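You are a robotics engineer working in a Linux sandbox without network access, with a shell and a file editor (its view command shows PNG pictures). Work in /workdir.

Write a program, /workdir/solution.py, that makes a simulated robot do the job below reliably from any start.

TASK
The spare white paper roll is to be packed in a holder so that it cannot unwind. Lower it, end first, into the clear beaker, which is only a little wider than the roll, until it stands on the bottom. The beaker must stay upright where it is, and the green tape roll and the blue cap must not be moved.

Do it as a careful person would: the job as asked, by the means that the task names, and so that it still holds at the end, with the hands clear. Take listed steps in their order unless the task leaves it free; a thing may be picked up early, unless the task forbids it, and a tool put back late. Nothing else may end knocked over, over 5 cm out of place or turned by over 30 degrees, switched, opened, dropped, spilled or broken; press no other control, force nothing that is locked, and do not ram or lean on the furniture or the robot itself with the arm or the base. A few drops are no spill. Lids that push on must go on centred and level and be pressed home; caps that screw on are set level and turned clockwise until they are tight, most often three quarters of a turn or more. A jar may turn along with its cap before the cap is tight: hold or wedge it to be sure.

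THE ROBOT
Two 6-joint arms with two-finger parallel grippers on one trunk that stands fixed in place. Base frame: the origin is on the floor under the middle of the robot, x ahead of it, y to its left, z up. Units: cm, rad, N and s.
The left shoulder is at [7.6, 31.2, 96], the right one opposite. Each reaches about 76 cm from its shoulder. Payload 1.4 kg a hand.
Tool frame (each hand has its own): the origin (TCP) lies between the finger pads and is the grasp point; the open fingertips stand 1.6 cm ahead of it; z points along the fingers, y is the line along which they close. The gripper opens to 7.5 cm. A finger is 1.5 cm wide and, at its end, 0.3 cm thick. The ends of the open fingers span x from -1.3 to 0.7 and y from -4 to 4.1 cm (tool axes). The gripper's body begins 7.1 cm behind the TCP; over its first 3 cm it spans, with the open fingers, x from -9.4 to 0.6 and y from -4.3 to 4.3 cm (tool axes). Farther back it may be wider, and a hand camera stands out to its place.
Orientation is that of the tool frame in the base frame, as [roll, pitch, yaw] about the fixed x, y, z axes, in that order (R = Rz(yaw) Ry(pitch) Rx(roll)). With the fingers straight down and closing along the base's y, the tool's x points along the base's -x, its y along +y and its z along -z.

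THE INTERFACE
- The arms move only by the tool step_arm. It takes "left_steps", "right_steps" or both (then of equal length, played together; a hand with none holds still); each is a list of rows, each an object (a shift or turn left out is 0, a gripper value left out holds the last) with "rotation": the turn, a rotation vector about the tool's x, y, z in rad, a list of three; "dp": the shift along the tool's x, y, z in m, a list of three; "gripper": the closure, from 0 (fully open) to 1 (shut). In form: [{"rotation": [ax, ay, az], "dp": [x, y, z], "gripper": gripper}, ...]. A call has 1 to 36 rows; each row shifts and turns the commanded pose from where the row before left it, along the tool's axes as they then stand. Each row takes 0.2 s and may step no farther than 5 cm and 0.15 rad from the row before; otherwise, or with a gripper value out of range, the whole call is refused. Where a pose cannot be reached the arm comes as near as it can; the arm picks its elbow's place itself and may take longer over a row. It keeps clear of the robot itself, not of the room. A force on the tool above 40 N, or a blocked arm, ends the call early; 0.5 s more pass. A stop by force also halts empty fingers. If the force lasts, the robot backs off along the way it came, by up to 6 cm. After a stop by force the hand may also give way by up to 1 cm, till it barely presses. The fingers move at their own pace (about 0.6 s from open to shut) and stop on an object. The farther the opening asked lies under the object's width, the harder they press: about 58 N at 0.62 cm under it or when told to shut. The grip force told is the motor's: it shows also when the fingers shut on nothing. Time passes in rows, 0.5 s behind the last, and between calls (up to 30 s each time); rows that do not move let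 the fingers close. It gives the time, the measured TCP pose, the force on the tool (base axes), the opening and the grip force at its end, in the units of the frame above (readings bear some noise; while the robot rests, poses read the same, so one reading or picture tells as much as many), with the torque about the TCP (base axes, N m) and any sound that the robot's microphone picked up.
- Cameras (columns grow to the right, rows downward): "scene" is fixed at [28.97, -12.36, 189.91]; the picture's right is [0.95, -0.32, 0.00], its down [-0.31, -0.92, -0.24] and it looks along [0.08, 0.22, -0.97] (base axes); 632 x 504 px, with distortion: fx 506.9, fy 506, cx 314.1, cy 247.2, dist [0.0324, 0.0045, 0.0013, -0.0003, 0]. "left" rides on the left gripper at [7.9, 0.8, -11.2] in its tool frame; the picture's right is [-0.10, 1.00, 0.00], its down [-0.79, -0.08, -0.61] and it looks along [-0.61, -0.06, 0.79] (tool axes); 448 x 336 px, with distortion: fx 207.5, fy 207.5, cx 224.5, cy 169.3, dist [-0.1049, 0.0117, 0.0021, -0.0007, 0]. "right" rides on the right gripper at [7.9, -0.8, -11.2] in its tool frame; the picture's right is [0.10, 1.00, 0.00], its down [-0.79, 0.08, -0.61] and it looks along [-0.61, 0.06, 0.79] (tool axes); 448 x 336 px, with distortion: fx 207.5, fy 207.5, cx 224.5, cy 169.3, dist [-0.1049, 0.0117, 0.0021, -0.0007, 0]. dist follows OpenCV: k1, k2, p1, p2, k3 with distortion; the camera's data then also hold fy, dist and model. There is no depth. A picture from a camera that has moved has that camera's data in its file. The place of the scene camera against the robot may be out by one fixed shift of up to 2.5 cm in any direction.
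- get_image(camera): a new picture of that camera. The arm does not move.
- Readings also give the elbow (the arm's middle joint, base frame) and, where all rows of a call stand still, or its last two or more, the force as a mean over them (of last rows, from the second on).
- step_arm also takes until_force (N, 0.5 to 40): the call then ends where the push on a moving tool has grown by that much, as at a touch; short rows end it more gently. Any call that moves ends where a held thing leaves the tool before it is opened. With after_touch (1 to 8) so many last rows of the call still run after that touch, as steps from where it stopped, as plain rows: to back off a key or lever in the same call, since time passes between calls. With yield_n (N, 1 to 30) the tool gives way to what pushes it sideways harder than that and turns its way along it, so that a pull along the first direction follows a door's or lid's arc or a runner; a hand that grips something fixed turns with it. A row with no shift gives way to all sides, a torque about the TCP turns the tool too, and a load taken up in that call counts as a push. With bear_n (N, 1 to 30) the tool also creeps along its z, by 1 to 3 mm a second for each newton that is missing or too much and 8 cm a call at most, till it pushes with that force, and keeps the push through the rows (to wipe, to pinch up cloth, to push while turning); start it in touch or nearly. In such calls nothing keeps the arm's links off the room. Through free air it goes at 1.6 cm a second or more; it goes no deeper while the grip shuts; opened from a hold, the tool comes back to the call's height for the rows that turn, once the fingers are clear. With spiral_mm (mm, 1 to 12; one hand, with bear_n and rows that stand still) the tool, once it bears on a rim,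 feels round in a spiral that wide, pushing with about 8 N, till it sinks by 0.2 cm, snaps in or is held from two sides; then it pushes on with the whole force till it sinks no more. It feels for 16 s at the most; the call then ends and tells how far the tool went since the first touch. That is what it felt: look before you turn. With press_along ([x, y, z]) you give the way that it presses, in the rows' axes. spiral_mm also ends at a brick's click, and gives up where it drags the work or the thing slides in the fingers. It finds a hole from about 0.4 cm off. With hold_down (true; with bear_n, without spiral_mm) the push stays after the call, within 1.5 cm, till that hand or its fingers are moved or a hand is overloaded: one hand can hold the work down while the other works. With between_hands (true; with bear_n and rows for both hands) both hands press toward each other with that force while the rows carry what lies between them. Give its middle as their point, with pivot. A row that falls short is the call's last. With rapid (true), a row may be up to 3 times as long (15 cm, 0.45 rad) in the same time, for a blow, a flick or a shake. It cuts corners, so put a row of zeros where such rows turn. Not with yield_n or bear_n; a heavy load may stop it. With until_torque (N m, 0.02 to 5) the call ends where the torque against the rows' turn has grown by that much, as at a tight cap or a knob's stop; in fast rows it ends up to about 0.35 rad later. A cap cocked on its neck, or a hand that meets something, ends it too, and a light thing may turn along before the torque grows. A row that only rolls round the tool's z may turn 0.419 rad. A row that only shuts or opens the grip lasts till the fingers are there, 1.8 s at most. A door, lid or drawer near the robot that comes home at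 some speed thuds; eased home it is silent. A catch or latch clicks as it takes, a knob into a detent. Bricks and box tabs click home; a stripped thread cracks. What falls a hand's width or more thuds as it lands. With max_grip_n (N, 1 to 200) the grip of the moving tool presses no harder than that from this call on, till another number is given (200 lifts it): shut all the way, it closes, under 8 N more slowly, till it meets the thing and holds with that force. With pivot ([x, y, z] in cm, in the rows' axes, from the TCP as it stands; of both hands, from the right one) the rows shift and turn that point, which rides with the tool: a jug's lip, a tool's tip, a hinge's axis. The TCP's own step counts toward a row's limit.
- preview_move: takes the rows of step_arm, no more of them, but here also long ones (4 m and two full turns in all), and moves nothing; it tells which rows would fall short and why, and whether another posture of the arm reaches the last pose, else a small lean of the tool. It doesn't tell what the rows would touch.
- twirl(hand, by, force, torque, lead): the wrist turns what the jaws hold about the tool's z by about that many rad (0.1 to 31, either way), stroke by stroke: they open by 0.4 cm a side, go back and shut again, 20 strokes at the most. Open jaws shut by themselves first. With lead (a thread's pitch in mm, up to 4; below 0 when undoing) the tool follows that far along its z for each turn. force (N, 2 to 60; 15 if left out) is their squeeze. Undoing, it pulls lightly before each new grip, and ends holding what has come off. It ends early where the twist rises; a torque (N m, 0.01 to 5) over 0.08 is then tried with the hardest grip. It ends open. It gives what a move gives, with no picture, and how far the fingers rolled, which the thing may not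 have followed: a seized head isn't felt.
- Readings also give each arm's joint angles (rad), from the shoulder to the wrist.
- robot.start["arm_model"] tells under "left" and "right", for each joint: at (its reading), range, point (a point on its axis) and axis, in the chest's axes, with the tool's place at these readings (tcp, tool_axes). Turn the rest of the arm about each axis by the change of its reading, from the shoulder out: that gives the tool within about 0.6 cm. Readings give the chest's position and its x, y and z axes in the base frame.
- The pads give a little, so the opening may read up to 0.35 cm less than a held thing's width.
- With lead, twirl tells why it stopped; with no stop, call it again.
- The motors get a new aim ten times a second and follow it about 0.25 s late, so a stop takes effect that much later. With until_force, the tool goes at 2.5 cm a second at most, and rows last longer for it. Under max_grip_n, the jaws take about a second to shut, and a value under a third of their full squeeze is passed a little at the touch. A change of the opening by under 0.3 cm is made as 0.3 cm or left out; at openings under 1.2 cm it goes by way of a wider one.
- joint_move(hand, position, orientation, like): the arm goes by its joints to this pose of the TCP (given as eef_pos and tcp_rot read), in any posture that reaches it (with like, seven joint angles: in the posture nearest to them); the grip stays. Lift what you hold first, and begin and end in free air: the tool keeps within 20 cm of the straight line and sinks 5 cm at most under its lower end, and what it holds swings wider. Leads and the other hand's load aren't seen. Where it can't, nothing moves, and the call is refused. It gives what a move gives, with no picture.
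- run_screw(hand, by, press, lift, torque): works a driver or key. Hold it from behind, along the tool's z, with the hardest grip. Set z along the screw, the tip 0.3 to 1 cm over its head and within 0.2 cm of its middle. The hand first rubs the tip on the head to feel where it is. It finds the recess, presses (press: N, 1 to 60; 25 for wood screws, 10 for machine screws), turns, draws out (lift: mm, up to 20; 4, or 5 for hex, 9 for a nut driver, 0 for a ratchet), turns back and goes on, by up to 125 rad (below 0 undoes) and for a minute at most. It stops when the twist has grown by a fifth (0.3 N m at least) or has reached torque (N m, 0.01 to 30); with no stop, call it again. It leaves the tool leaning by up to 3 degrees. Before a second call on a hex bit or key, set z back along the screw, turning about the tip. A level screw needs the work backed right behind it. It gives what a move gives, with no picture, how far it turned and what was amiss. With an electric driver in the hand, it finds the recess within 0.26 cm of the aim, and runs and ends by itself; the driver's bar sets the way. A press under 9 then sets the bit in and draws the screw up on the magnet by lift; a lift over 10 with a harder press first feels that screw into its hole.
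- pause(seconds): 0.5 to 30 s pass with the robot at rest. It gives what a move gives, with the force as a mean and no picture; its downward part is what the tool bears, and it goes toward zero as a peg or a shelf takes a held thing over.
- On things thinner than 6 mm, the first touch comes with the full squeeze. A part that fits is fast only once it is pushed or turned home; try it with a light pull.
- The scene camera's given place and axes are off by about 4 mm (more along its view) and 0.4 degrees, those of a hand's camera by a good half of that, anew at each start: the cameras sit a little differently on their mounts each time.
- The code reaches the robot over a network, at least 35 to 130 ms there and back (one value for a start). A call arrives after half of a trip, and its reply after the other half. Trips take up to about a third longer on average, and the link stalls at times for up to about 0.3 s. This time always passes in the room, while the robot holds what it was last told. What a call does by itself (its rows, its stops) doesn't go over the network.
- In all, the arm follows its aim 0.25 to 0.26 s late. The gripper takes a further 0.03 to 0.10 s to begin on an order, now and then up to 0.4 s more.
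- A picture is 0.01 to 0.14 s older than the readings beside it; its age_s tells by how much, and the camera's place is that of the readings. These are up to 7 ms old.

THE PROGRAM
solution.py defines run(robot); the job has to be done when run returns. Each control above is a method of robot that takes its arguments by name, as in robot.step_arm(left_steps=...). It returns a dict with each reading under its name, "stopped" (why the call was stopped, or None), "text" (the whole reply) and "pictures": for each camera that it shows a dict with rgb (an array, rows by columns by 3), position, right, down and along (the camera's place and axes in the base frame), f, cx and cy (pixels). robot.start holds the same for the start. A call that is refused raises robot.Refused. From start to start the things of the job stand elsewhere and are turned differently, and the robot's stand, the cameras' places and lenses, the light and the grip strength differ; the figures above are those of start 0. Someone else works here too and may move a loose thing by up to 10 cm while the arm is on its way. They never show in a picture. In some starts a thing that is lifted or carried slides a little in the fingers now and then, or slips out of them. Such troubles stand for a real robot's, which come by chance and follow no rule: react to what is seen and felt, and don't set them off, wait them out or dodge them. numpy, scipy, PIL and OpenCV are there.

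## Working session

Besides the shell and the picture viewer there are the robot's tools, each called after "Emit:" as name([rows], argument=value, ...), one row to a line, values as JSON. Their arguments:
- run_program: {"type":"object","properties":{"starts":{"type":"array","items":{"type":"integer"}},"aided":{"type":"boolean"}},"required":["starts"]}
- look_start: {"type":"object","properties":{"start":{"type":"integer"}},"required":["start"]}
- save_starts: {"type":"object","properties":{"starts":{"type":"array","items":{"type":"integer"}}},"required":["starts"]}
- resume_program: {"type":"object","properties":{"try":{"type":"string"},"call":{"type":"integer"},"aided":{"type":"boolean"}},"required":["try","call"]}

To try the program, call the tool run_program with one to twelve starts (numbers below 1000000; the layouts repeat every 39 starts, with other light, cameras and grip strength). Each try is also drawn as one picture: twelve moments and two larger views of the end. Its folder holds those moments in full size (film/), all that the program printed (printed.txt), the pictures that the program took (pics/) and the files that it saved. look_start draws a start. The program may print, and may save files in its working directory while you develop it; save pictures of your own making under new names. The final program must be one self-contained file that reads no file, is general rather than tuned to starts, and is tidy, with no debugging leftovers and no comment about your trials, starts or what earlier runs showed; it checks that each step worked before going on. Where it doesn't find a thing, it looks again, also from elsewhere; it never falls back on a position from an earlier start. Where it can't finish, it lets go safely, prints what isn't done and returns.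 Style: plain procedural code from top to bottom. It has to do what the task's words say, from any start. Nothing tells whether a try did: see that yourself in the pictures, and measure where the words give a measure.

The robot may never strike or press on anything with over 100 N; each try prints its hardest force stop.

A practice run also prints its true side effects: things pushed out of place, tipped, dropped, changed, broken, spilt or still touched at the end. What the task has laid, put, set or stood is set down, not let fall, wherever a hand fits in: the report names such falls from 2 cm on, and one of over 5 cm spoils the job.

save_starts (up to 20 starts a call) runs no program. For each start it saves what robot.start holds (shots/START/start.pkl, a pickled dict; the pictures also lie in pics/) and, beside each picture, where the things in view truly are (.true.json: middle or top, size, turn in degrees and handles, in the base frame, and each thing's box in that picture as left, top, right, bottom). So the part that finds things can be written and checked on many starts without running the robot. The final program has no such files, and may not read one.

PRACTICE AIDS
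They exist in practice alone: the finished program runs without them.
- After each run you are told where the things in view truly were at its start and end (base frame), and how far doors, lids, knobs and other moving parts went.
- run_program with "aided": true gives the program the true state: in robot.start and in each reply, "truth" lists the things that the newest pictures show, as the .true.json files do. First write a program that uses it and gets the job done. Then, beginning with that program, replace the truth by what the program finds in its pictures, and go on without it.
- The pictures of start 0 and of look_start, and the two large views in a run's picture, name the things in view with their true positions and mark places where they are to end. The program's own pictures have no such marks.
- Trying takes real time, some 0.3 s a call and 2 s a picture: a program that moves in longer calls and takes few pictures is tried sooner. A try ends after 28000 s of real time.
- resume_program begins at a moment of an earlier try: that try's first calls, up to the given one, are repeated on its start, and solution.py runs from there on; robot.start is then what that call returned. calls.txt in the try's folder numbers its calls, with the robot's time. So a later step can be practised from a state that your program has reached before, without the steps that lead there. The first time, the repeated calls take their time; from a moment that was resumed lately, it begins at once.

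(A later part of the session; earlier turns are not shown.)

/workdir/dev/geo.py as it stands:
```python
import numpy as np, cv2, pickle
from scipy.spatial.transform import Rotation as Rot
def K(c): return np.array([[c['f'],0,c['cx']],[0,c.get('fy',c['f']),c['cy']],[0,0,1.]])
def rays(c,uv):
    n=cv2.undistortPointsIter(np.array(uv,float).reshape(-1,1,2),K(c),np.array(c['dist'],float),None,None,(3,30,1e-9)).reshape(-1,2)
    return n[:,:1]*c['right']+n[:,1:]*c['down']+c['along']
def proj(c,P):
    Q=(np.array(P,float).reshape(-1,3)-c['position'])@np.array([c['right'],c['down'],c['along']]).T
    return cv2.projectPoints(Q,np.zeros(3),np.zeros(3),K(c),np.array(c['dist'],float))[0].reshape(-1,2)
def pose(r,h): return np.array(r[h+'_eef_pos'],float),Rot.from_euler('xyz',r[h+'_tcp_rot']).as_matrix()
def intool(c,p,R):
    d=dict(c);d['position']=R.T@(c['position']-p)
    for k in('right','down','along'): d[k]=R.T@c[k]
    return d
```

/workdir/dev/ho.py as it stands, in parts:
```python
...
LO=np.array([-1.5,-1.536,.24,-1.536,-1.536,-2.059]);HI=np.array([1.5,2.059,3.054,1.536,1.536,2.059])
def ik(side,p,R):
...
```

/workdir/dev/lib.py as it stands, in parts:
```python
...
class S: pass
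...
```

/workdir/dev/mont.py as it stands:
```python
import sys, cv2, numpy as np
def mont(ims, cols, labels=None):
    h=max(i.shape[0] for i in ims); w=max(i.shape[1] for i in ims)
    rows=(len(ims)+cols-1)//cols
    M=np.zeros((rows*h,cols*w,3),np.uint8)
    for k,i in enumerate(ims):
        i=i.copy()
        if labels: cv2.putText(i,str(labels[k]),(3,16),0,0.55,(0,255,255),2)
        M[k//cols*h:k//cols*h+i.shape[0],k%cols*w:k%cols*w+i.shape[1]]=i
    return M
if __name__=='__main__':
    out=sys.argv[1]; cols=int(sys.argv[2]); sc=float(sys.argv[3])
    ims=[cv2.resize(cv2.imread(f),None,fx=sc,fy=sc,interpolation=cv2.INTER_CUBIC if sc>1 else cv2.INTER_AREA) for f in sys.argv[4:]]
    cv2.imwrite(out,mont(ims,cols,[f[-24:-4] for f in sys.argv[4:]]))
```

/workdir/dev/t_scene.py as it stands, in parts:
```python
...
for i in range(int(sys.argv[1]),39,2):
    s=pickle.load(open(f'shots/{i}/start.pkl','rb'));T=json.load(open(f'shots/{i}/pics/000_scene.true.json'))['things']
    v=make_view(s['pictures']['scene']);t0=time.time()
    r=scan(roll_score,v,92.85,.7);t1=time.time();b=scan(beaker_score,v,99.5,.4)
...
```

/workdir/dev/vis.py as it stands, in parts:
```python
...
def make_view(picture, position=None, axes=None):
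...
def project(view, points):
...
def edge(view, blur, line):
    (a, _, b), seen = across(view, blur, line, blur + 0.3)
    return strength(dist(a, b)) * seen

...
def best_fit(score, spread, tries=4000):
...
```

View /workdir/dev/m.png

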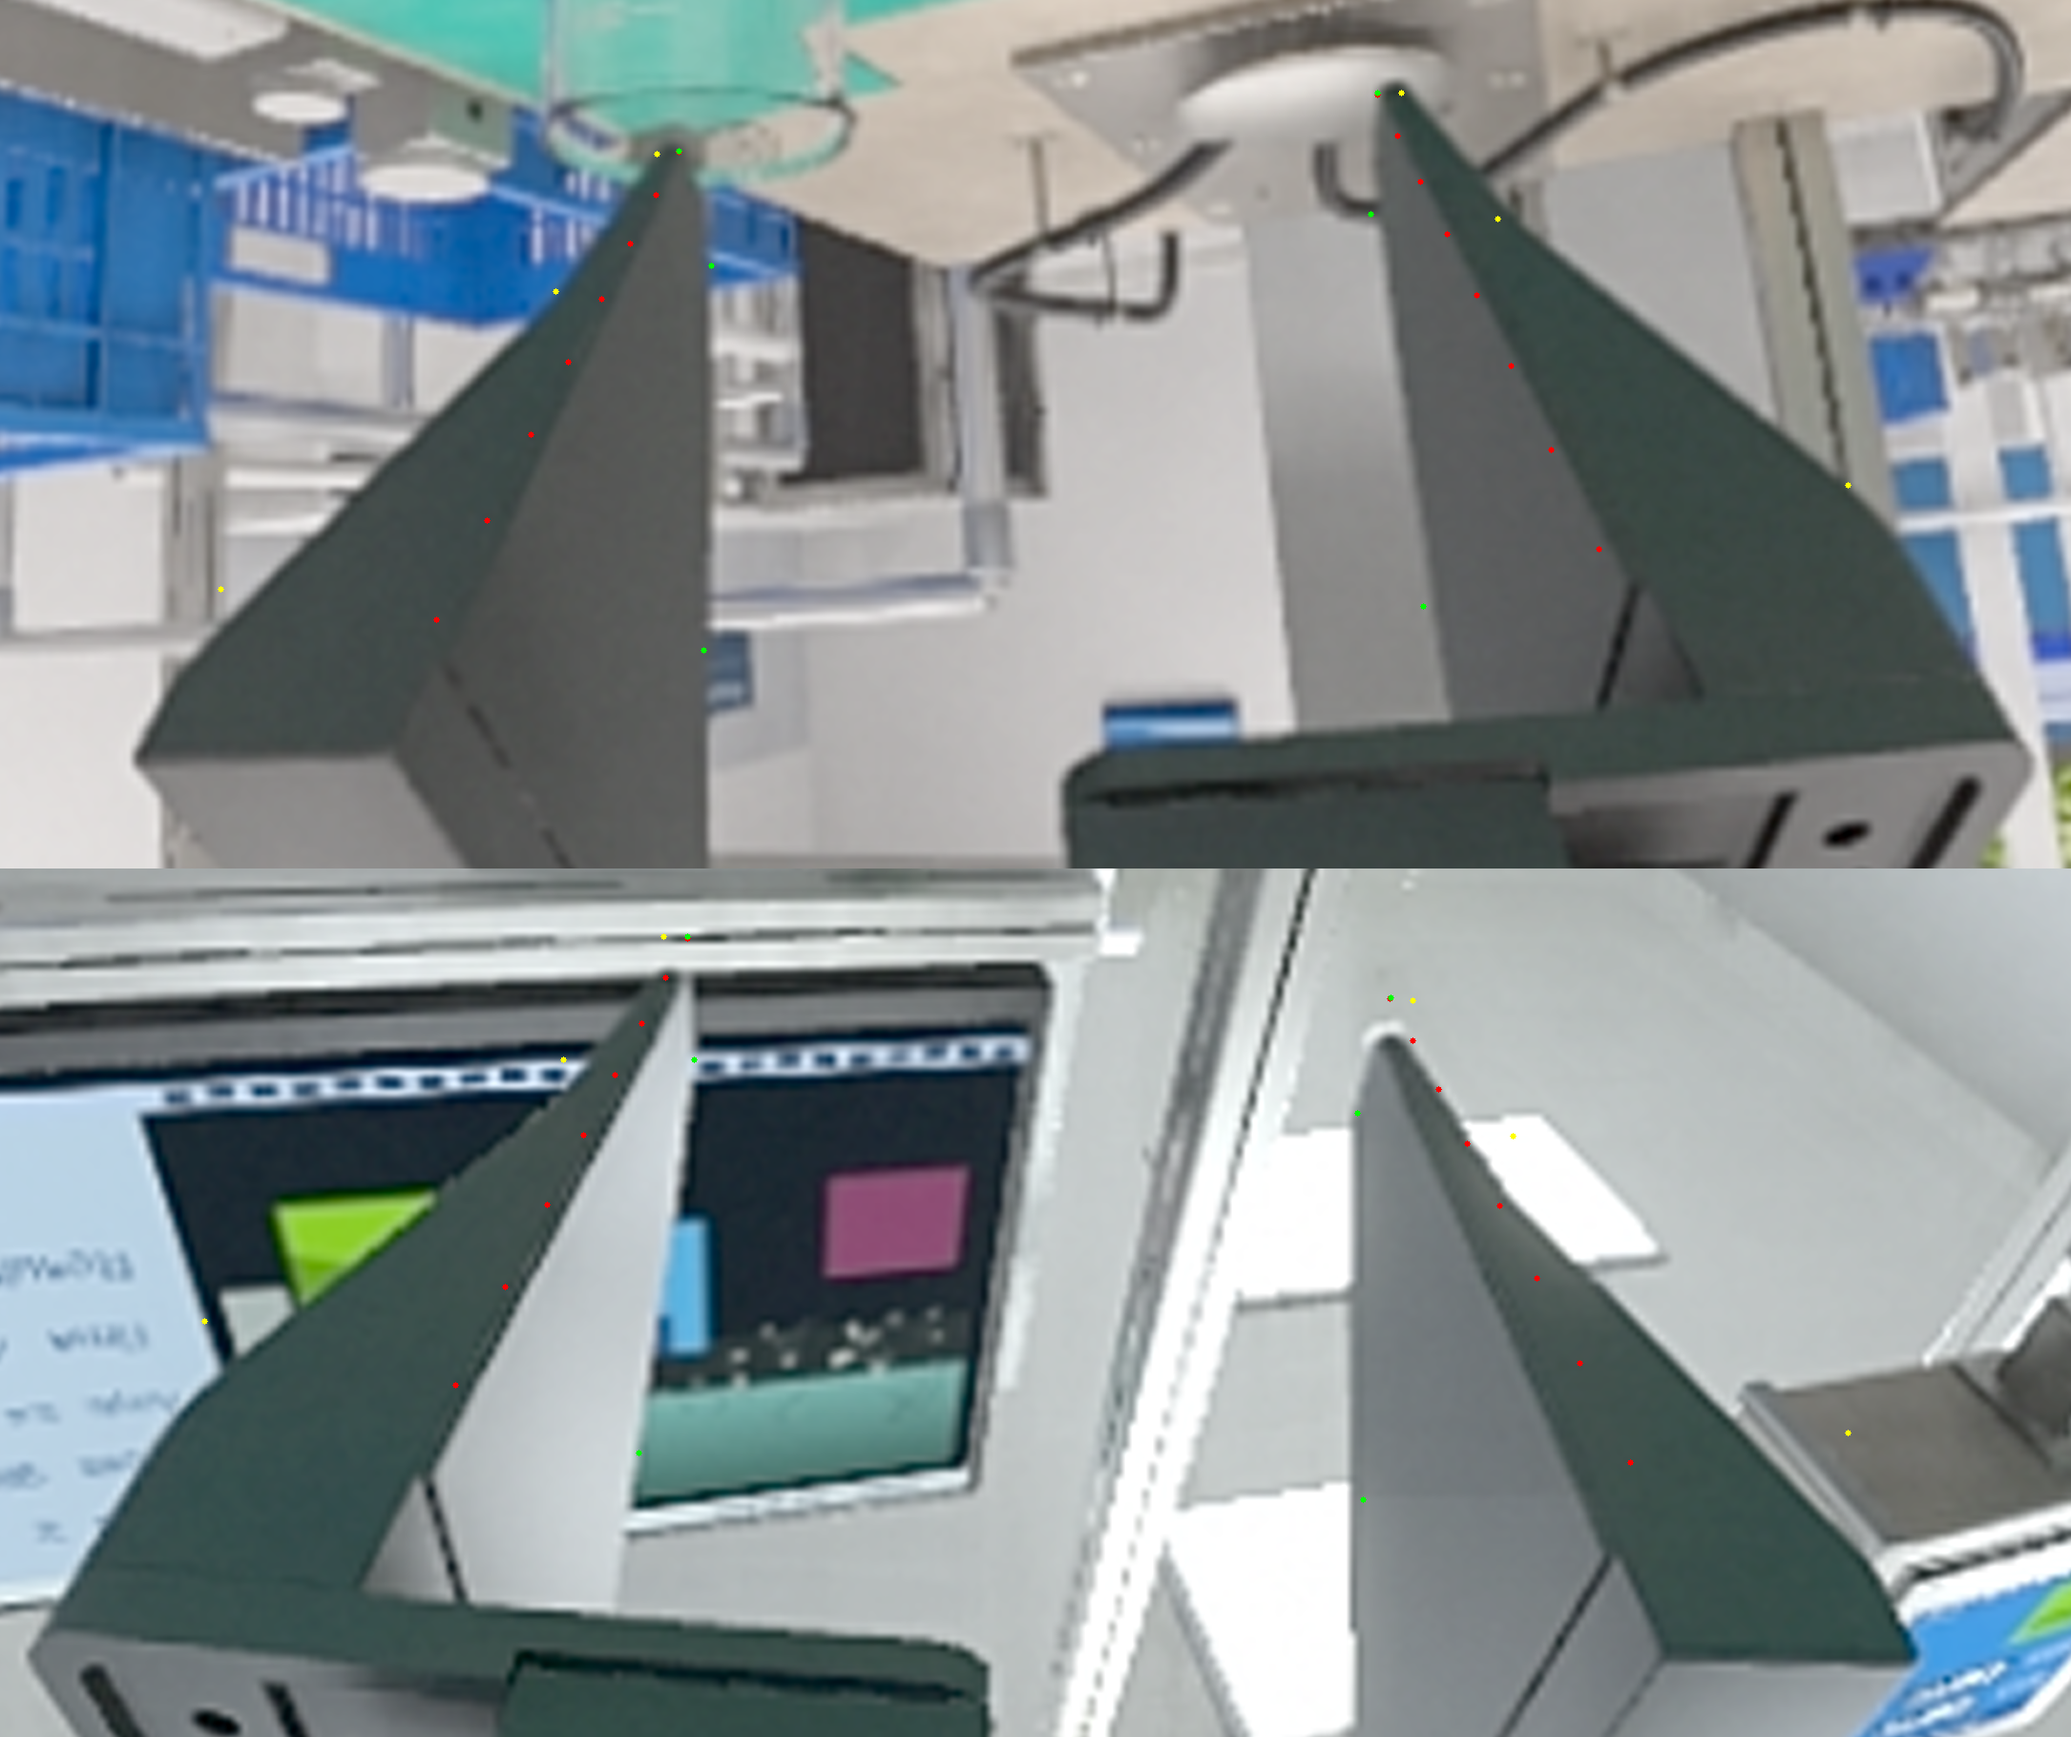

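```bash
cd /workdir; cat > dev/f4.py <<'E'
import sys,pickle;sys.path.insert(0,'dev')
from vis import *
from geo import pose,intool
from mont import mont
np.set_printoptions(precision=2,suppress=True,linewidth=200)
V=[]
for h in('left','right'):
    for i in range(39):
        s=pickle.load(open(f'shots/{i}/start.pkl','rb'));V.append(make_view(intool(s['pictures'][h],*pose(s,h))))
def dense(P,n):
    P=np.array(P,float);d=np.r_[0,np.cumsum(np.linalg.norm(np.diff(P,axis=0),axis=1))];t=np.linspace(0,d[-1],n)
    return np.column_stack([np.interp(t,d,P[:,k]) for k in range(3)])
def lines(m):
    outer=[(.7-.105*z,3.75+t,z) for z,t in zip((1.4,-1.2,-3,-4.6),m[:4])]
    inner=[(m[4],3.75,1.2),(m[5],3.75,-2)]
    ridge=[(m[6],3.75,1),(m[7],3.75,-4.6)]
    return np.array([dense(l,25)*[1,s,1] for l in(outer,inner,ridge) for s in(-1,1)])
W=np.array([1,1,1,1,.5,.5])
def score(v,blur,Ls,x):
    P=Ls[None]-x[:,None,None]
    return (edge(v,blur,P.reshape(-1,25,3)).mean(1).reshape(len(x),-1)*W).sum(1)/W.sum()
m=np.array([.25,.5,1.1,1.7,-1.1,-3.4,.6,1.2])
for it in range(3):
    Ls=lines(m);F=[best_fit(lambda b,x:score(v,b,Ls,x),[.6,.6,.6],500) for v in V]
    X=np.array([f[0] for f in F]);S=np.array([f[1] for f in F])
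    print('shift mean',X[:39].mean(0),X[39:].mean(0),'std',X.std(0),'score',S.min(),S.mean())
    X0=X-X.mean(0)
    for k in list(range(8))*2:
        c=[]
        ds=np.linspace(-.2,.2,21)*(2 if k>3 else 1)
        for d in ds:
            mm=m.copy();mm[k]+=d;Ls=lines(mm);c.append(sum(score(v,.6,Ls,x[None])[0] for v,x in zip(V,X0)))
        m[k]+=ds[np.argmax(c)]
    print(m)
ims=[]
Ls=lines(m)
for k in (0,5,11,17,41,50,60,72):
    v=V[k];S=4;im=cv2.resize((255*(v['images'][.6][...,::-1]/255.)**.6).astype(np.uint8),None,fx=S,fy=S,interpolation=cv2.INTER_CUBIC)
    for p in project(v,Ls-X0[k]).reshape(-1,2): cv2.circle(im,(int((p[0]+.5)*S),int((p[1]+.5)*S)),1,(0,0,255),-1)
    ims.append(im[125*S:235*S,90*S:360*S])
cv2.imwrite('dev/m.png',mont(ims,2))
E
time python3 dev/f4.py
```

```text
shift mean [-0.11 -0.03  0.12] [-0.06  0.09  0.11] std [0.2  0.17 0.24] score 0.6056870929530193 1.2059536862866882
[ 0.39  0.62  1.12  1.6  -0.94 -3.2   1.32  2.  ]
shift mean [-0.02 -0.04 -0.01] [ 0.04  0.09 -0.03] std [0.2  0.18 0.24] score 0.6892977151487392 1.4074740082511106
[ 0.39  0.62  1.12  1.6  -0.94 -3.2   1.08  2.32]
shift mean [-0.01 -0.05  0.02] [ 0.04  0.1  -0.03] std [0.2  0.18 0.24] score 0.6905538461084255 1.4794680792417567
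[ 0.39  0.6   1.1   1.6  -0.94 -3.2   1.04  2.32]
real	2m45.100s
user	2m33.192s
sys	0m2.334s
```

View /workdir/dev/m.png

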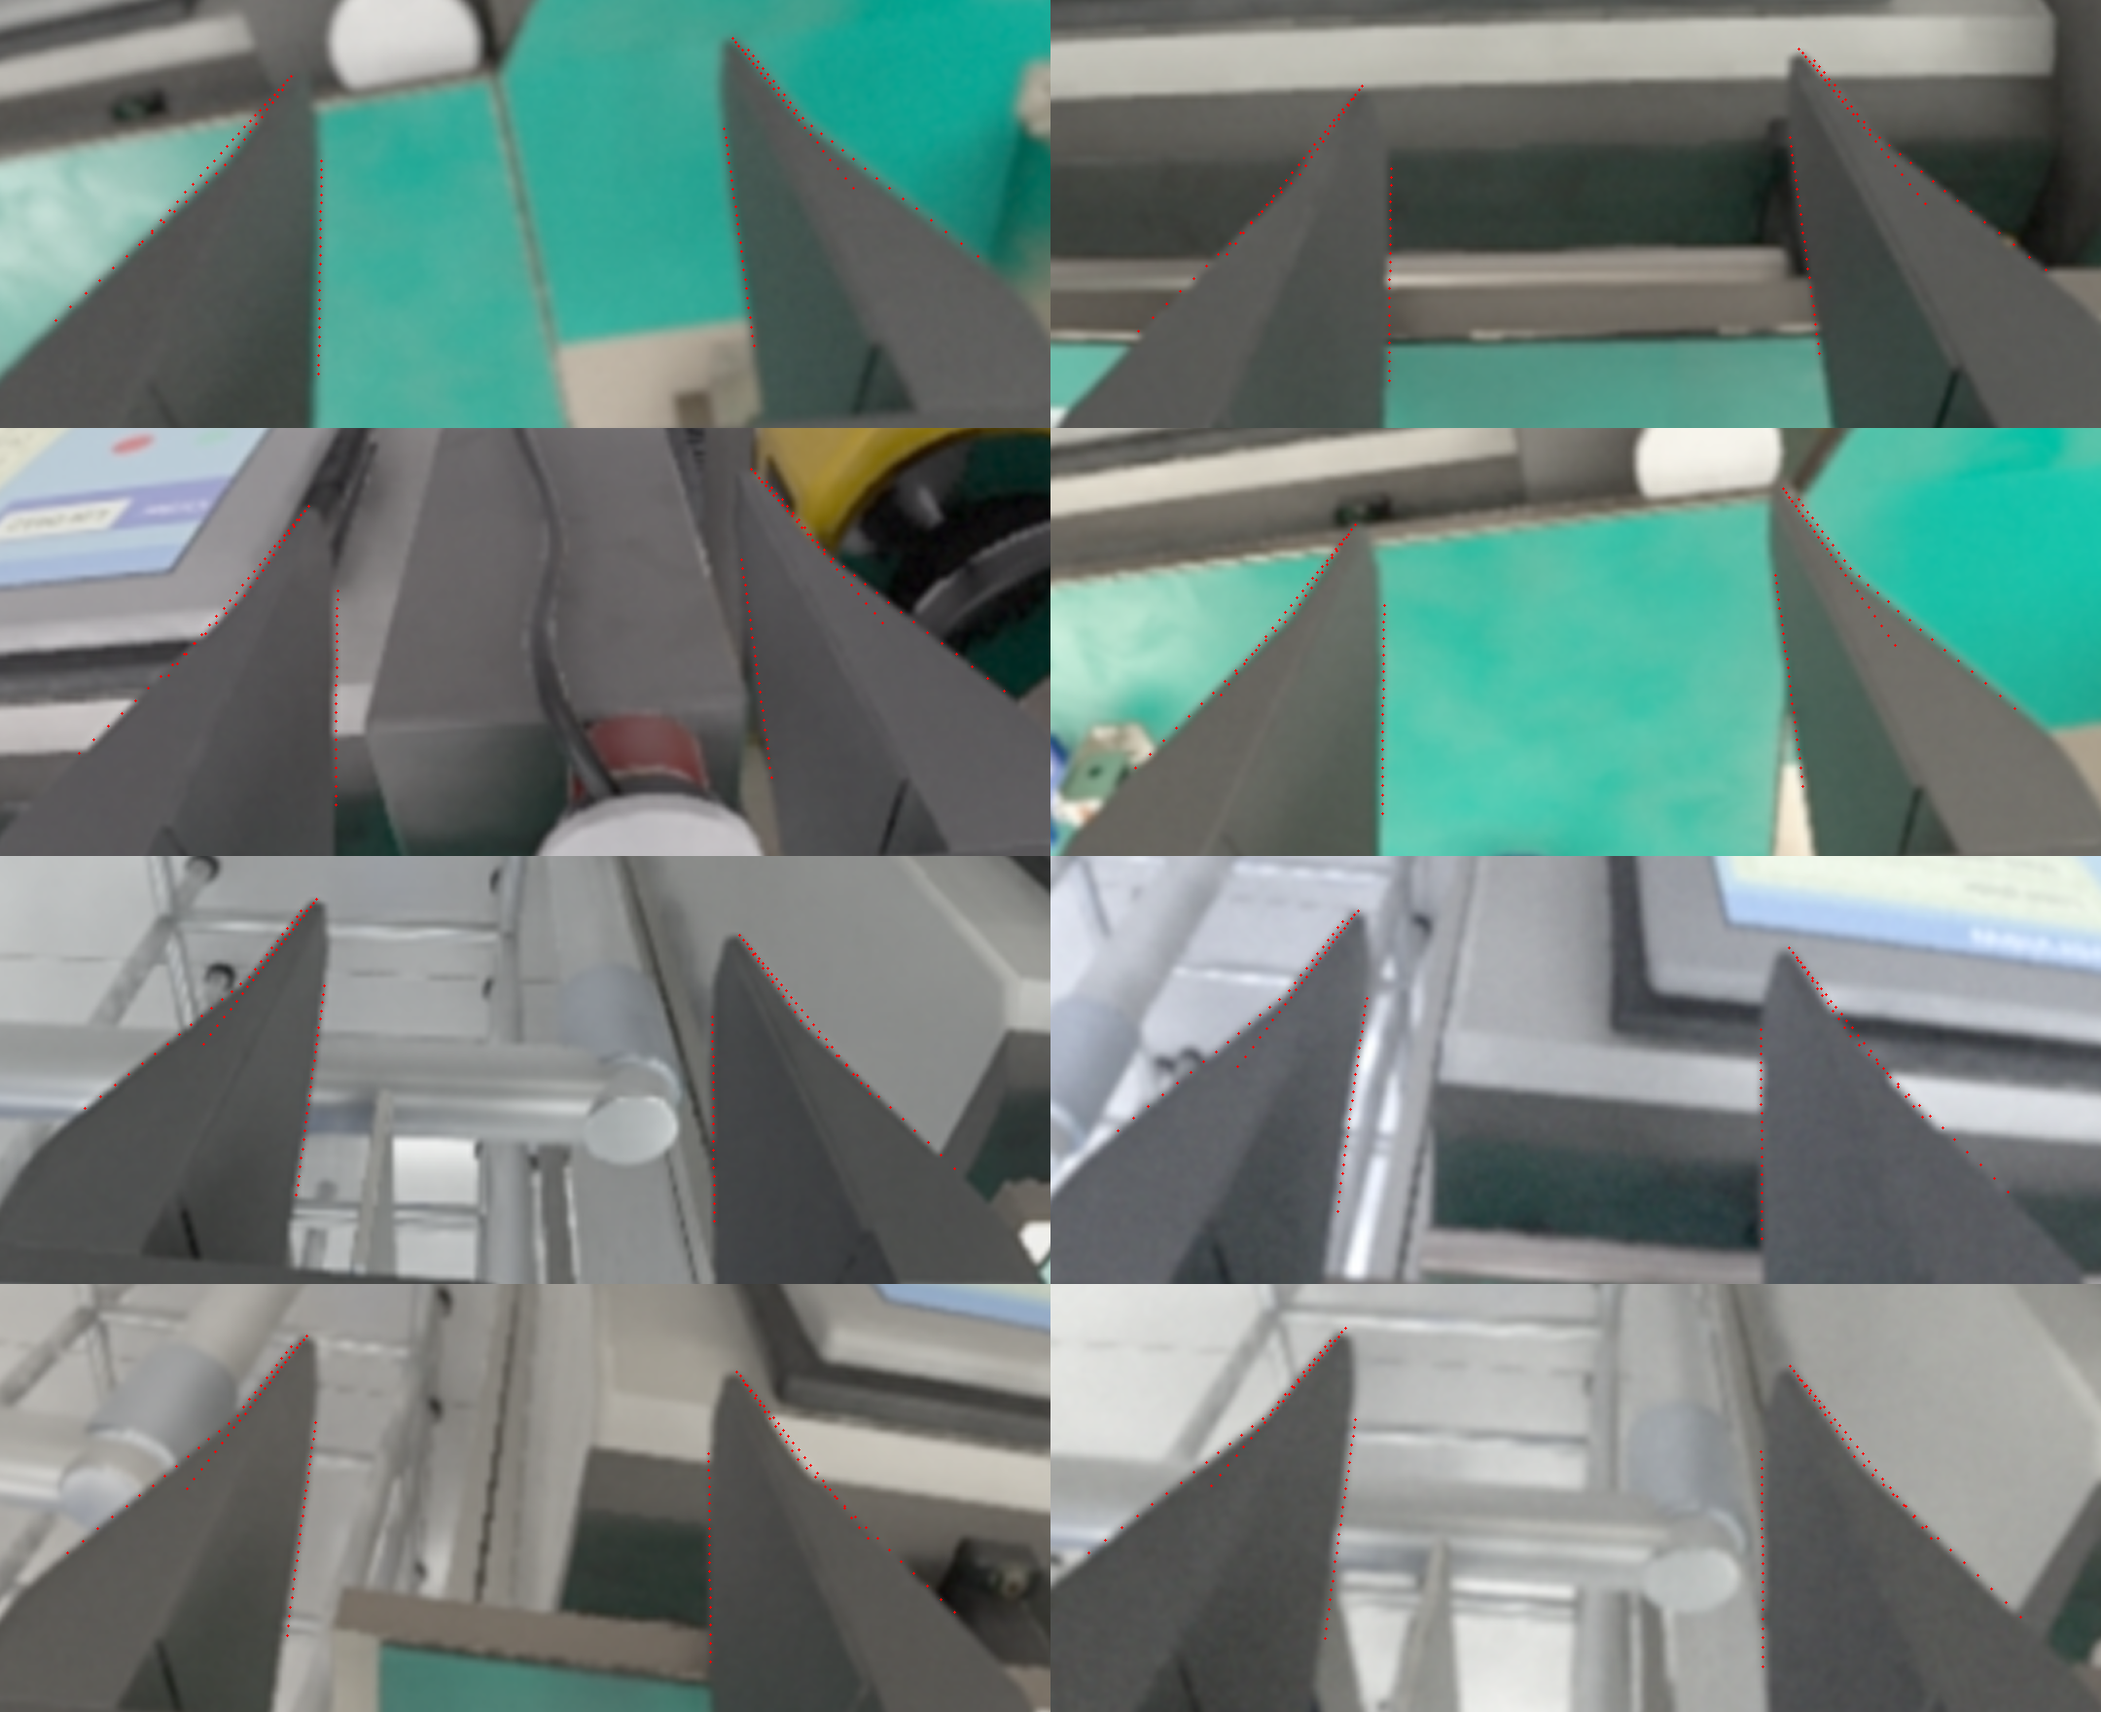

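```bash
cd /workdir; sed -i 's/for l in(outer,inner,ridge)/for l in(outer,inner)/; s/^W=.*/W=np.ones(4)/; s/for k in list(range(8))\*2/for k in list(range(6))/; s/m=np.array(\[.25.*/m=np.array([.3,.55,1.1,1.6,-.94,-3.2,0,0])/; s/for it in range(3)/for it in range(2)/; s/for k in (0,5,11,17,41,50,60,72)/for k in (0,17,41,60)/; s/^ims=\[\]/ims=[];X0=X/' dev/f4.py; time python3 dev/f4.py
```

```text
shift mean [-0.03 -0.03  0.03] [-0.01  0.09 -0.02] std [0.21 0.17 0.22] score 0.7245012678041162 1.5252183963120056
[ 0.4   0.59  1.1   1.58 -0.98 -3.2   0.    0.  ]
shift mean [-0.01 -0.03  0.03] [ 0.02  0.09 -0.03] std [0.21 0.17 0.23] score 0.7183634992440394 1.5490068694734482
[ 0.38  0.59  1.1   1.58 -0.94 -3.2   0.    0.  ]
real	0m55.587s
user	0m54.658s
sys	0m0.875s
```

View /workdir/dev/m.png

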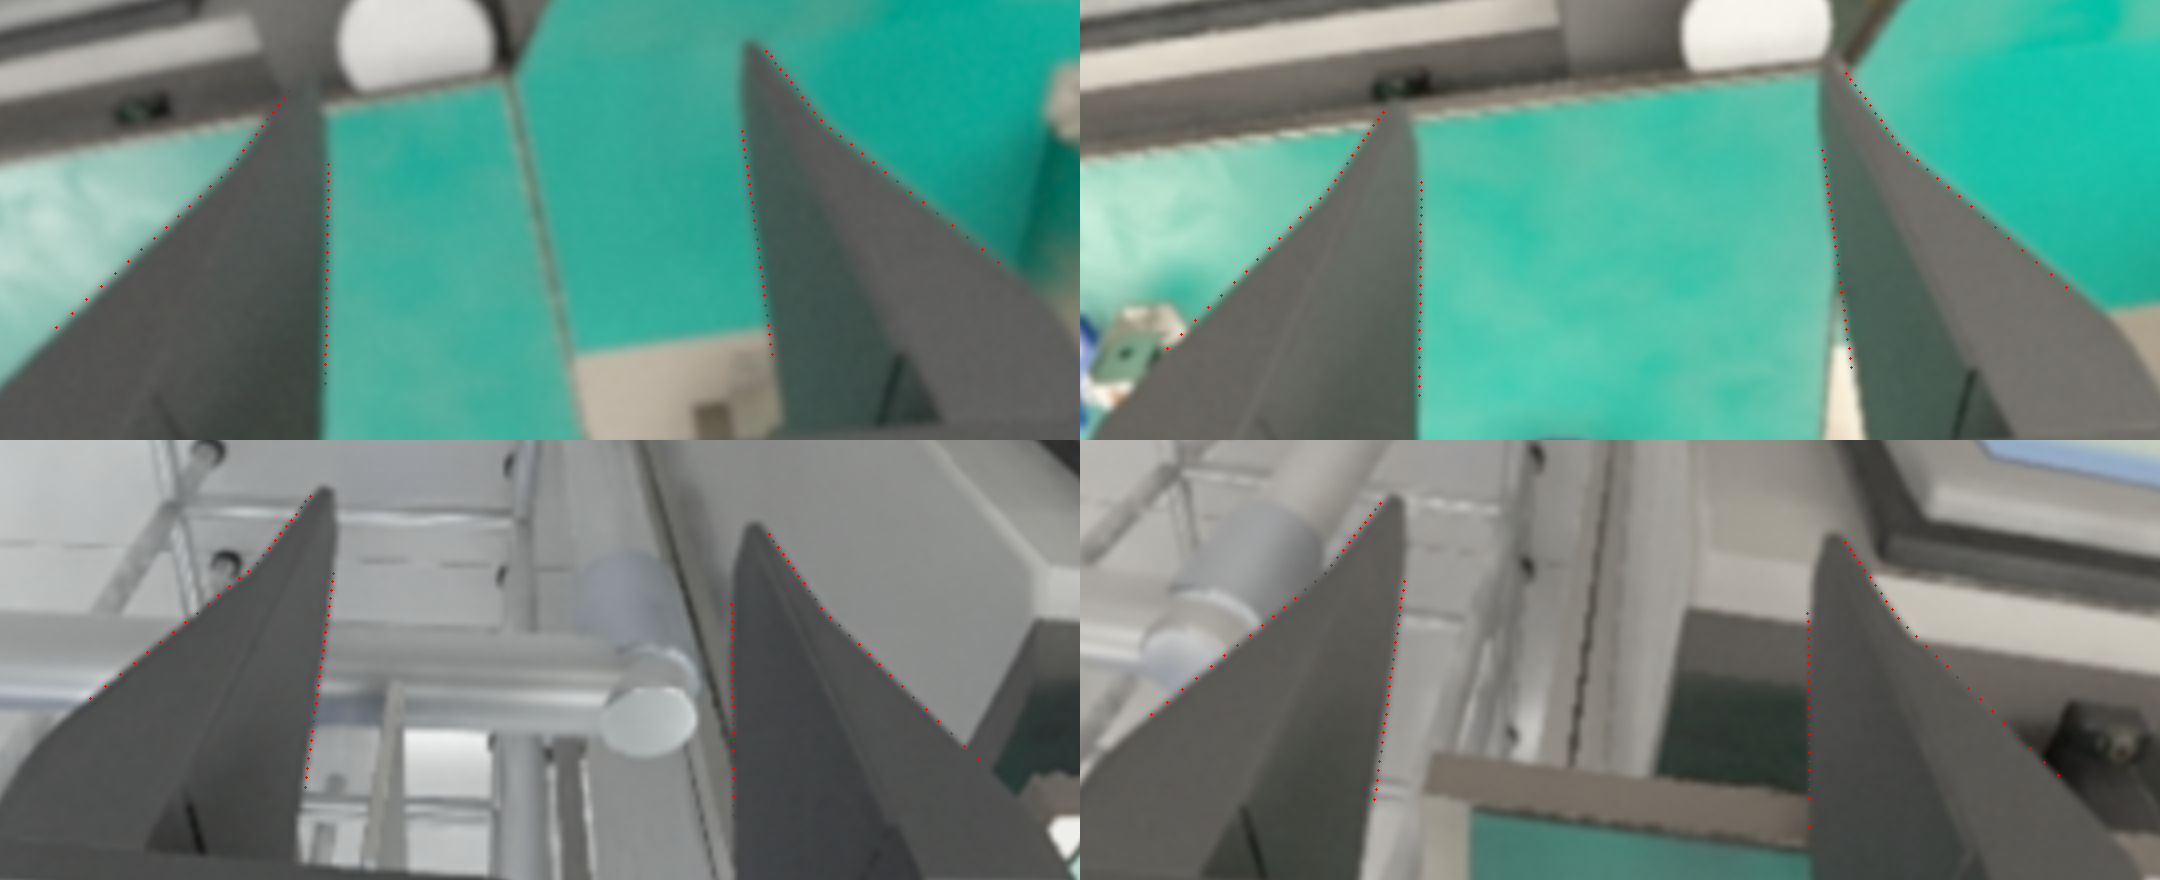

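```bash
cd /workdir; cat > dev/k2.py <<'E'
import sys,pickle,json;sys.path.insert(0,'dev')
from ho import *
from geo import pose
np.set_printoptions(precision=4,suppress=True,linewidth=160)
E=[]
for run in ('003_start14','004_start27'):
    for e in pickle.load(open(f'runs/{run}/log.pkl','rb')):
        for h,s in(('left',1),('right',-1)):
            q=np.array(e['last'][h+'_joint angles']);E.append(np.r_[ik(s,*pose(e['last'],h))-q[[0,1,3,4,5,6]],q[3]])
E=np.array(E);print(E.mean(0),E.std(0),np.abs(E).max(0),E[:,6].min())
s=pickle.load(open('shots/0/start.pkl','rb'));print(s['arm_model']['right']['range'])
np.set_printoptions(precision=1)
rows=[]
for i in range(39):
    T={t['name']:np.array(t['centre'][:2]) for t in json.load(open(f'shots/{i}/pics/000_scene.true.json'))['things']}
    r,b=T['paper roll'],T['lab beaker'];n=np.linalg.norm
    u=(r-[6,30])/n(r-[6,30]);rel=np.array([u@(b-r),np.cross(np.r_[u,0],np.r_[b-r,0])[2]])
    u=(b-[6,-30])/n(b-[6,-30]);cam=b-13*u
    rows.append((n(b-[6,30]),f"{i:2d} roll {r} L{n(r-[6,30]):.0f} R{n(r-[6,-30]):.0f} beaker {b} L{n(b-[6,30]):.1f} R{n(b-[6,-30]):.1f} rel {rel} cam-cap/tape {min(n(cam-T['cap']),n(cam-T['insulating tape'])):.0f}"))
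for r in sorted(rows):print(r[1])
E
python3 dev/k2.py
```

```text
[-0.4789  0.0002  0.      0.0003 -1.4078 -0.1329  1.6325] [0.5574 0.0015 0.0031 0.0019 0.3875 0.6364 0.4428] [1.6118 0.0086 0.0182 0.0094 1.5727 4.0954 2.124 ] 0.26
[[-2.58309, 3.01942], [-1.53589, 2.05949], [0.0, 0.0], [0.03491, 3.05433], [-1.53589, 1.53589], [0.03491, 3.10669], [-2.05949, 2.05949]]
24 roll [59.2 35.7] L54 R85 beaker [51.4 16.2] L47.5 R64.8 rel [ -9.8 -18.6] cam-cap/tape 38
 0 roll [59.7 26. ] L54 R78 beaker [51.4 14.1] L48.1 R63.3 rel [ -7.4 -12.5] cam-cap/tape 38
36 roll [64.  24.5] L58 R80 beaker [53.6 15.6] L49.7 R65.9 rel [-9.5 -9.8] cam-cap/tape 37
 4 roll [57.1 34. ] L51 R82 beaker [54.9 16.1] L50.8 R67.2 rel [ -3.6 -17.7] cam-cap/tape 34
 8 roll [51.6 33.7] L46 R78 beaker [49.3  2.9] L51.1 R54.4 rel [ -4.8 -30.5] cam-cap/tape 34
31 roll [59.7  6.1] L59 R65 beaker [49.7 -3.3] L54.9 R51.2 rel [ -5.3 -12.7] cam-cap/tape 39
35 roll [51.2 23.6] L46 R70 beaker [60.1 19. ] L55.2 R73.0 rel [ 9.5 -3.3] cam-cap/tape 27
10 roll [52.8 24.9] L47 R72 beaker [49.4 -4.3] L55.3 R50.4 rel [ -0.2 -29.4] cam-cap/tape 42
17 roll [58.2 21.4] L53 R73 beaker [57.8  9.8] L55.6 R65.3 rel [  1.5 -11.5] cam-cap/tape 27
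26 roll [63.4 30.4] L57 R83 beaker [59.6  8.6] L57.7 R66.1 rel [ -4.  -21.8] cam-cap/tape 38
23 roll [56.3 21.9] L51 R72 beaker [54.1 -2.2] L57.9 R55.6 rel [  1.7 -24.1] cam-cap/tape 51
25 roll [71.4 19.6] L66 R82 beaker [54.6 -3.4] L59.0 R55.4 rel [-13.  -25.4] cam-cap/tape 42
33 roll [63.3 21.3] L58 R77 beaker [61.3  3.7] L61.2 R64.8 rel [  0.7 -17.7] cam-cap/tape 41
 7 roll [69.5 15.9] L65 R78 beaker [58.2 -3. ] L61.8 R58.8 rel [ -6.9 -20.9] cam-cap/tape 30
27 roll [55.1 11.8] L52 R64 beaker [61.5  1.7] L62.3 R63.9 rel [ 9.5 -7.2] cam-cap/tape 24
38 roll [55.4 15.9] L51 R67 beaker [62.3  1.7] L63.0 R64.6 rel [ 10.5 -11.8] cam-cap/tape 42
29 roll [58.6 15.3] L55 R69 beaker [59.2 -6.4] L64.5 R58.2 rel [  6.4 -20.7] cam-cap/tape 44
 2 roll [55.2 20.2] L50 R70 beaker [64.2  1.2] L64.9 R66.0 rel [ 12.5 -16.9] cam-cap/tape 41
 9 roll [60.8 15.7] L57 R71 beaker [64.7  1.8] L65.1 R66.8 rel [  7.3 -12.5] cam-cap/tape 32
 5 roll [56.8 10. ] L55 R65 beaker [63.  -2.4] L65.6 R63.3 rel [10.3 -9.3] cam-cap/tape 34
32 roll [49.5  5.7] L50 R56 beaker [58.4 -9.9] L65.9 R56.1 rel [15.4 -9.3] cam-cap/tape 34
15 roll [55.4  9.9] L53 R64 beaker [66.6  3.6] L66.1 R69.3 rel [12.7 -1.6] cam-cap/tape 28
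19 roll [65.9 24.8] L60 R81 beaker [67.5  5.6] L66.2 R71.1 rel [  3.3 -19. ] cam-cap/tape 32
34 roll [58.1 14.3] L54 R68 beaker [62.3 -7.1] L67.4 R60.8 rel [ 10.2 -19.3] cam-cap/tape 43
 6 roll [57.4 24.4] L52 R75 beaker [66.2 -2.9] L68.6 R66.0 rel [ 11.7 -26.2] cam-cap/tape 36
 3 roll [50.7 15.8] L47 R64 beaker [69.4  3.3] L68.8 R71.6 rel [21.6 -6.3] cam-cap/tape 35
16 roll [60.8 28.9] L55 R80 beaker [67.  -5.9] L70.8 R65.6 rel [  6.9 -34.7] cam-cap/tape 49
18 roll [53.9 12.9] L51 R64 beaker [71.4  1.2] L71.5 R72.5 rel [20.4 -5.1] cam-cap/tape 28
 1 roll [68.6 13.3] L65 R76 beaker [69.1 -7.9] L73.6 R66.9 rel [  5.9 -20.4] cam-cap/tape 39
30 roll [65.8 23.6] L60 R80 beaker [73.3 -3.1] L75.0 R72.5 rel [ 10.3 -25.8] cam-cap/tape 40
37 roll [53.8 28.9] L48 R76 beaker [ 68.5 -15.3] L77.2 R64.2 rel [ 15.7 -43.9] cam-cap/tape 45
11 roll [65.1 12.1] L62 R73 beaker [ 71.3 -11.2] L77.2 R68.0 rel [ 12.7 -20.5] cam-cap/tape 33
21 roll [62.4 21.1] L57 R76 beaker [ 69.4 -14.1] L77.2 R65.4 rel [ 12.4 -33.7] cam-cap/tape 29
28 roll [59.3 30.2] L53 R80 beaker [77.3 -0.2] L77.4 R77.3 rel [ 17.9 -30.5] cam-cap/tape 35
22 roll [65.4 19.4] L60 R77 beaker [76.2 -3.2] L77.7 R75.1 rel [ 14.6 -20.4] cam-cap/tape 36
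13 roll [66.3 14.5] L62 R75 beaker [ 68.  -16.9] L77.7 R63.4 rel [  9.5 -30. ] cam-cap/tape 26
12 roll [61.  14.4] L57 R71 beaker [78.  -4.1] L79.7 R76.5 rel [ 21.4 -13.2] cam-cap/tape 22
20 roll [61.8  8.4] L60 R68 beaker [79.8 -7.6] L82.8 R77.1 rel [22.6 -8.4] cam-cap/tape 27
14 roll [59.8 20.6] L55 R74 beaker [80.3 -8.6] L83.7 R77.3 rel [ 25.2 -25.2] cam-cap/tape 34
```

```bash
cd /workdir; cat > dev/k3.py <<'E'
import sys,pickle,json;sys.path.insert(0,'dev')
from ho import *
from geo import pose
np.set_printoptions(precision=4,suppress=True,linewidth=160)
def fk(side,q):
    pit=q[1]+q[2]+q[3]-np.pi/2
    r=2+26.4*np.sin(q[1])+25.22*np.sin(q[1]+q[2]-.2402)+7.4*np.cos(pit)
    z=26.4*np.cos(q[1])+25.22*np.cos(q[1]+q[2]-.2402)-7.4*np.sin(pit)
    R=Rot.from_euler('ZY',[q[0],pit+np.pi/2]).as_matrix()@Rot.from_euler('XZ',[-q[4],q[5]]).as_matrix()
    return np.array([6+r*np.cos(q[0]),30*side+r*np.sin(q[0]),96+z])+R@[4.4,0,16.63],R
q=np.array([.3,.4,1.2,.3,.5,-.7]);print(ik(1,*fk(1,q)))
E=[];D=[]
for run in ('003_start14','004_start27'):
    for e in pickle.load(open(f'runs/{run}/log.pkl','rb')):
        for h,s in(('left',1),('right',-1)):
            j=np.array(e['last'][h+'_joint angles']);p,R=pose(e['last'],h);E.append(np.r_[ik(s,p,R),j[[0,1,3,4,5,6]]])
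E=np.array(E)
for k in range(6):print(np.polyfit(E[:,6+k],E[:,k],1),np.std(E[:,k]-np.polyval(np.polyfit(E[:,6+k],E[:,k],1),E[:,6+k])))
UP=np.array([0,0,1.]);TIP=np.array([.55,0,1.6])
def grip(c,ax,f,a,d):
    a=np.radians(a);x=-np.cos(a)*ax-np.sin(a)*f;z=np.cos(a)*f-np.sin(a)*ax;R=np.column_stack([x,np.cross(z,x),z])
    return c+(2.85-d)*ax+.5*f-R@TIP,R
LO[2]=.42
res=[]
for x in (40,44,48):
 for y in (-8,-4,0,4):
  for z in (112,116,120):
   for tau in (0,15,30,45,60):
    for ang in range(-70,1,10):
     for rho in (-20,0,20):
        T=Rot.from_euler('yx',[tau,rho],degrees=True).as_matrix()
        ax=T@[np.cos(np.radians(ang)),np.sin(np.radians(ang)),0];f=np.cross(ax,T@UP);H=np.array([x,y,z],float);m=9
        for b in (30,50):
            p,R=grip(H,-ax,f,b,2)
            for back in(0,8):
                q=ik(1,p-back*R[:,2],R);m=min(m,(q-LO).min(),(HI-q).min())
        for a in (0,40):
            p,R=grip(H,ax,-f,a,1)
            for back in(0,9):
                q=ik(-1,p-back*R[:,2],R);m=min(m,(q-LO).min(),(HI-q).min())
        res.append((m,x,y,z,tau,ang,rho,ax,f))
res.sort(key=lambda r:-r[0])
np.set_printoptions(precision=2)
for r in res[:12]:print(np.round(r[0],2),r[1:])
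for tau in(0,15,30):
  for r in [r for r in res if r[4]==tau][:3]:print(np.round(r[0],2),r[1:])
E
python3 dev/k3.py
```

```text
[ 0.3  0.4  1.2  0.3  0.5 -0.7]
[-1.6264  0.4678] 0.2343782944629301
[0.9973 0.0008] 0.0013293808020883268
[0.997  0.0049] 0.0027813554592071928
[ 1.0021 -0.001 ] 0.0017635630439812244
[-0.5851  0.989 ] 0.15907777579407845
[-0.4945 -0.0258] 0.3218542641353699
-0.33 (48, -8, 120, 60, -70, 20, array([ 0.17, -0.78, -0.6 ]), array([-0.47, -0.6 ,  0.65]))
-0.36 (48, 4, 120, 60, -10, 0, array([ 0.49, -0.17, -0.85]), array([-0.09, -0.98,  0.15]))
-0.42 (40, 4, 120, 60, -20, -20, array([ 0.47, -0.6 , -0.65]), array([-0.17, -0.78,  0.6 ]))
-0.43 (48, 4, 116, 60, -10, 0, array([ 0.49, -0.17, -0.85]), array([-0.09, -0.98,  0.15]))
-0.46 (40, -8, 116, 60, -50, 0, array([ 0.32, -0.77, -0.56]), array([-0.38, -0.64,  0.66]))
-0.46 (40, 4, 116, 60, -20, -20, array([ 0.47, -0.6 , -0.65]), array([-0.17, -0.78,  0.6 ]))
-0.46 (44, -8, 116, 60, -50, 0, array([ 0.32, -0.77, -0.56]), array([-0.38, -0.64,  0.66]))
-0.5 (48, 0, 120, 60, -10, 0, array([ 0.49, -0.17, -0.85]), array([-0.09, -0.98,  0.15]))
-0.51 (48, -8, 116, 60, -70, 20, array([ 0.17, -0.78, -0.6 ]), array([-0.47, -0.6 ,  0.65]))
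-0.51 (48, 4, 112, 60, -10, 0, array([ 0.49, -0.17, -0.85]), array([-0.09, -0.98,  0.15]))
-0.51 (40, 0, 120, 60, -30, -20, array([ 0.43, -0.73, -0.53]), array([-0.25, -0.67,  0.7 ]))
-0.54 (40, -8, 120, 45, -50, 0, array([ 0.45, -0.77, -0.45]), array([-0.54, -0.64,  0.54]))
-0.68 (48, -8, 116, 0, -40, -20, array([ 0.77, -0.6 ,  0.22]), array([-0.64, -0.72,  0.26]))
-0.68 (48, 0, 120, 0, -30, -20, array([ 0.87, -0.47,  0.17]), array([-0.5 , -0.81,  0.3 ]))
-0.69 (48, 0, 116, 0, -30, -20, array([ 0.87, -0.47,  0.17]), array([-0.5 , -0.81,  0.3 ]))
-0.67 (48, 0, 116, 15, -30, -20, array([ 0.84, -0.55, -0.04]), array([-0.48, -0.77,  0.42]))
-0.68 (48, -8, 120, 15, -60, -20, array([ 0.48, -0.86,  0.17]), array([-0.84, -0.39,  0.38]))
-0.69 (48, -8, 116, 15, -40, -20, array([ 0.74, -0.67,  0.03]), array([-0.62, -0.66,  0.42]))
-0.54 (48, -8, 120, 30, -60, -20, array([ 0.43, -0.9 ,  0.06]), array([-0.75, -0.32,  0.58]))
-0.6 (48, -8, 120, 30, -30, 20, array([ 0.75, -0.32, -0.58]), array([-0.43, -0.9 , -0.06]))
-0.6 (48, -8, 120, 30, -50, 0, array([ 0.56, -0.77, -0.32]), array([-0.66, -0.64,  0.38]))
```

```bash
cd /workdir; python3 dev/ho.py | tail -28; python3 - <<'E'
import sys,pickle,json;sys.path.insert(0,'dev')
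from ho import *
from geo import pose
np.set_printoptions(precision=4,suppress=True,linewidth=160)
for h,s in(('left',1),('right',-1)):
  E=[]
  for run in ('003_start14','004_start27'):
    for e in pickle.load(open(f'runs/{run}/log.pkl','rb')):
            j=np.array(e['last'][h+'_joint angles']);p,R=pose(e['last'],h);E.append(np.r_[ik(s,p,R),j[[0,1,3,4,5,6]]])
  E=np.array(E);print(h);print(E[[0,5,9,12,20]])
E
```

```text
0.18 (40, 6, 110, 0, -35)
0.18 (40, 6, 115, 0, -35)
0.18 (40, 6, 120, 0, -35)
0.17 (40, -6, 110, 0, -50)
0.18 (40, 6, 110, 15, -35)
0.18 (40, 6, 115, 15, -35)
0.18 (40, 6, 120, 15, -35)
0.17 (40, -6, 110, 15, -50)
0.19 (45, -6, 115, 30, -50)
0.19 (45, -6, 120, 30, -50)
0.18 (40, -6, 120, 30, -55)
0.18 (40, -6, 110, 30, -50)
0.2 (55, -6, 115, 45, -50)
0.2 (50, -6, 115, 45, -50)
0.2 (50, -6, 120, 45, -50)
0.2 (45, -6, 115, 45, -50)
0.19 (50, -6, 115, 60, -50)
0.17 (45, -6, 115, 60, -50)
0.17 (55, -6, 110, 60, -50)
0.13 (40, -6, 115, 60, -50)
[[-0.34  0.83  1.13 -1.26 -1.33 -0.05]
 [-0.46  0.5   1.06  0.38 -0.83  1.09]
 [ 0.18  0.46  1.12  0.69  0.56  1.72]
 [ 0.09  0.32  1.14  0.84  0.63  1.65]
 [ 0.1   0.7   1.04  0.42  1.23  1.78]
 [-0.04  0.73  0.87  0.87  1.33  1.45]]
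left
[[-0.4095  0.0415  1.5532  0.497  -0.0865  0.0498  0.41    0.04    1.555   0.496   1.484  -0.051 ]
 [-0.7903  0.2058  1.5741  0.3358  0.3009 -0.1443  0.791   0.206   1.574   0.337   1.871   0.143 ]
 [-0.7848  0.2068  1.5724  0.3415  0.3018 -0.1418  0.784   0.206   1.573   0.34    1.873   0.141 ]
 [ 0.1113 -0.3963  2.123   0.782  -0.1574 -0.2485 -0.11   -0.396   2.124   0.782   1.414   0.25  ]
 [-0.3541  0.3114  1.9092 -0.1259 -0.0073 -0.0008  0.354   0.311   1.909  -0.126   1.564   0.002 ]]
right
[[ 0.3603  0.0249  1.3999  0.7972  0.5748 -0.3794  0.361   0.024   1.4     0.798   0.997  -0.379 ]
 [ 0.3436  0.0245  1.4008  0.8333  0.5272 -0.4009  0.344   0.024   1.4     0.834   1.045  -0.401 ]
 [ 0.3433  0.0244  1.3988  0.8363  0.5366 -0.4026  0.344   0.024   1.4     0.834   1.037  -0.401 ]
 [ 0.2801  1.2794  0.2782  0.0116  0.0049  0.0034  0.281   1.288   0.26    0.021   1.567   0.003 ]
 [ 0.1903  0.1333  2.0696  0.933   0.0026  0.1907  0.19    0.133   2.07    0.932   1.567   0.19  ]]
```

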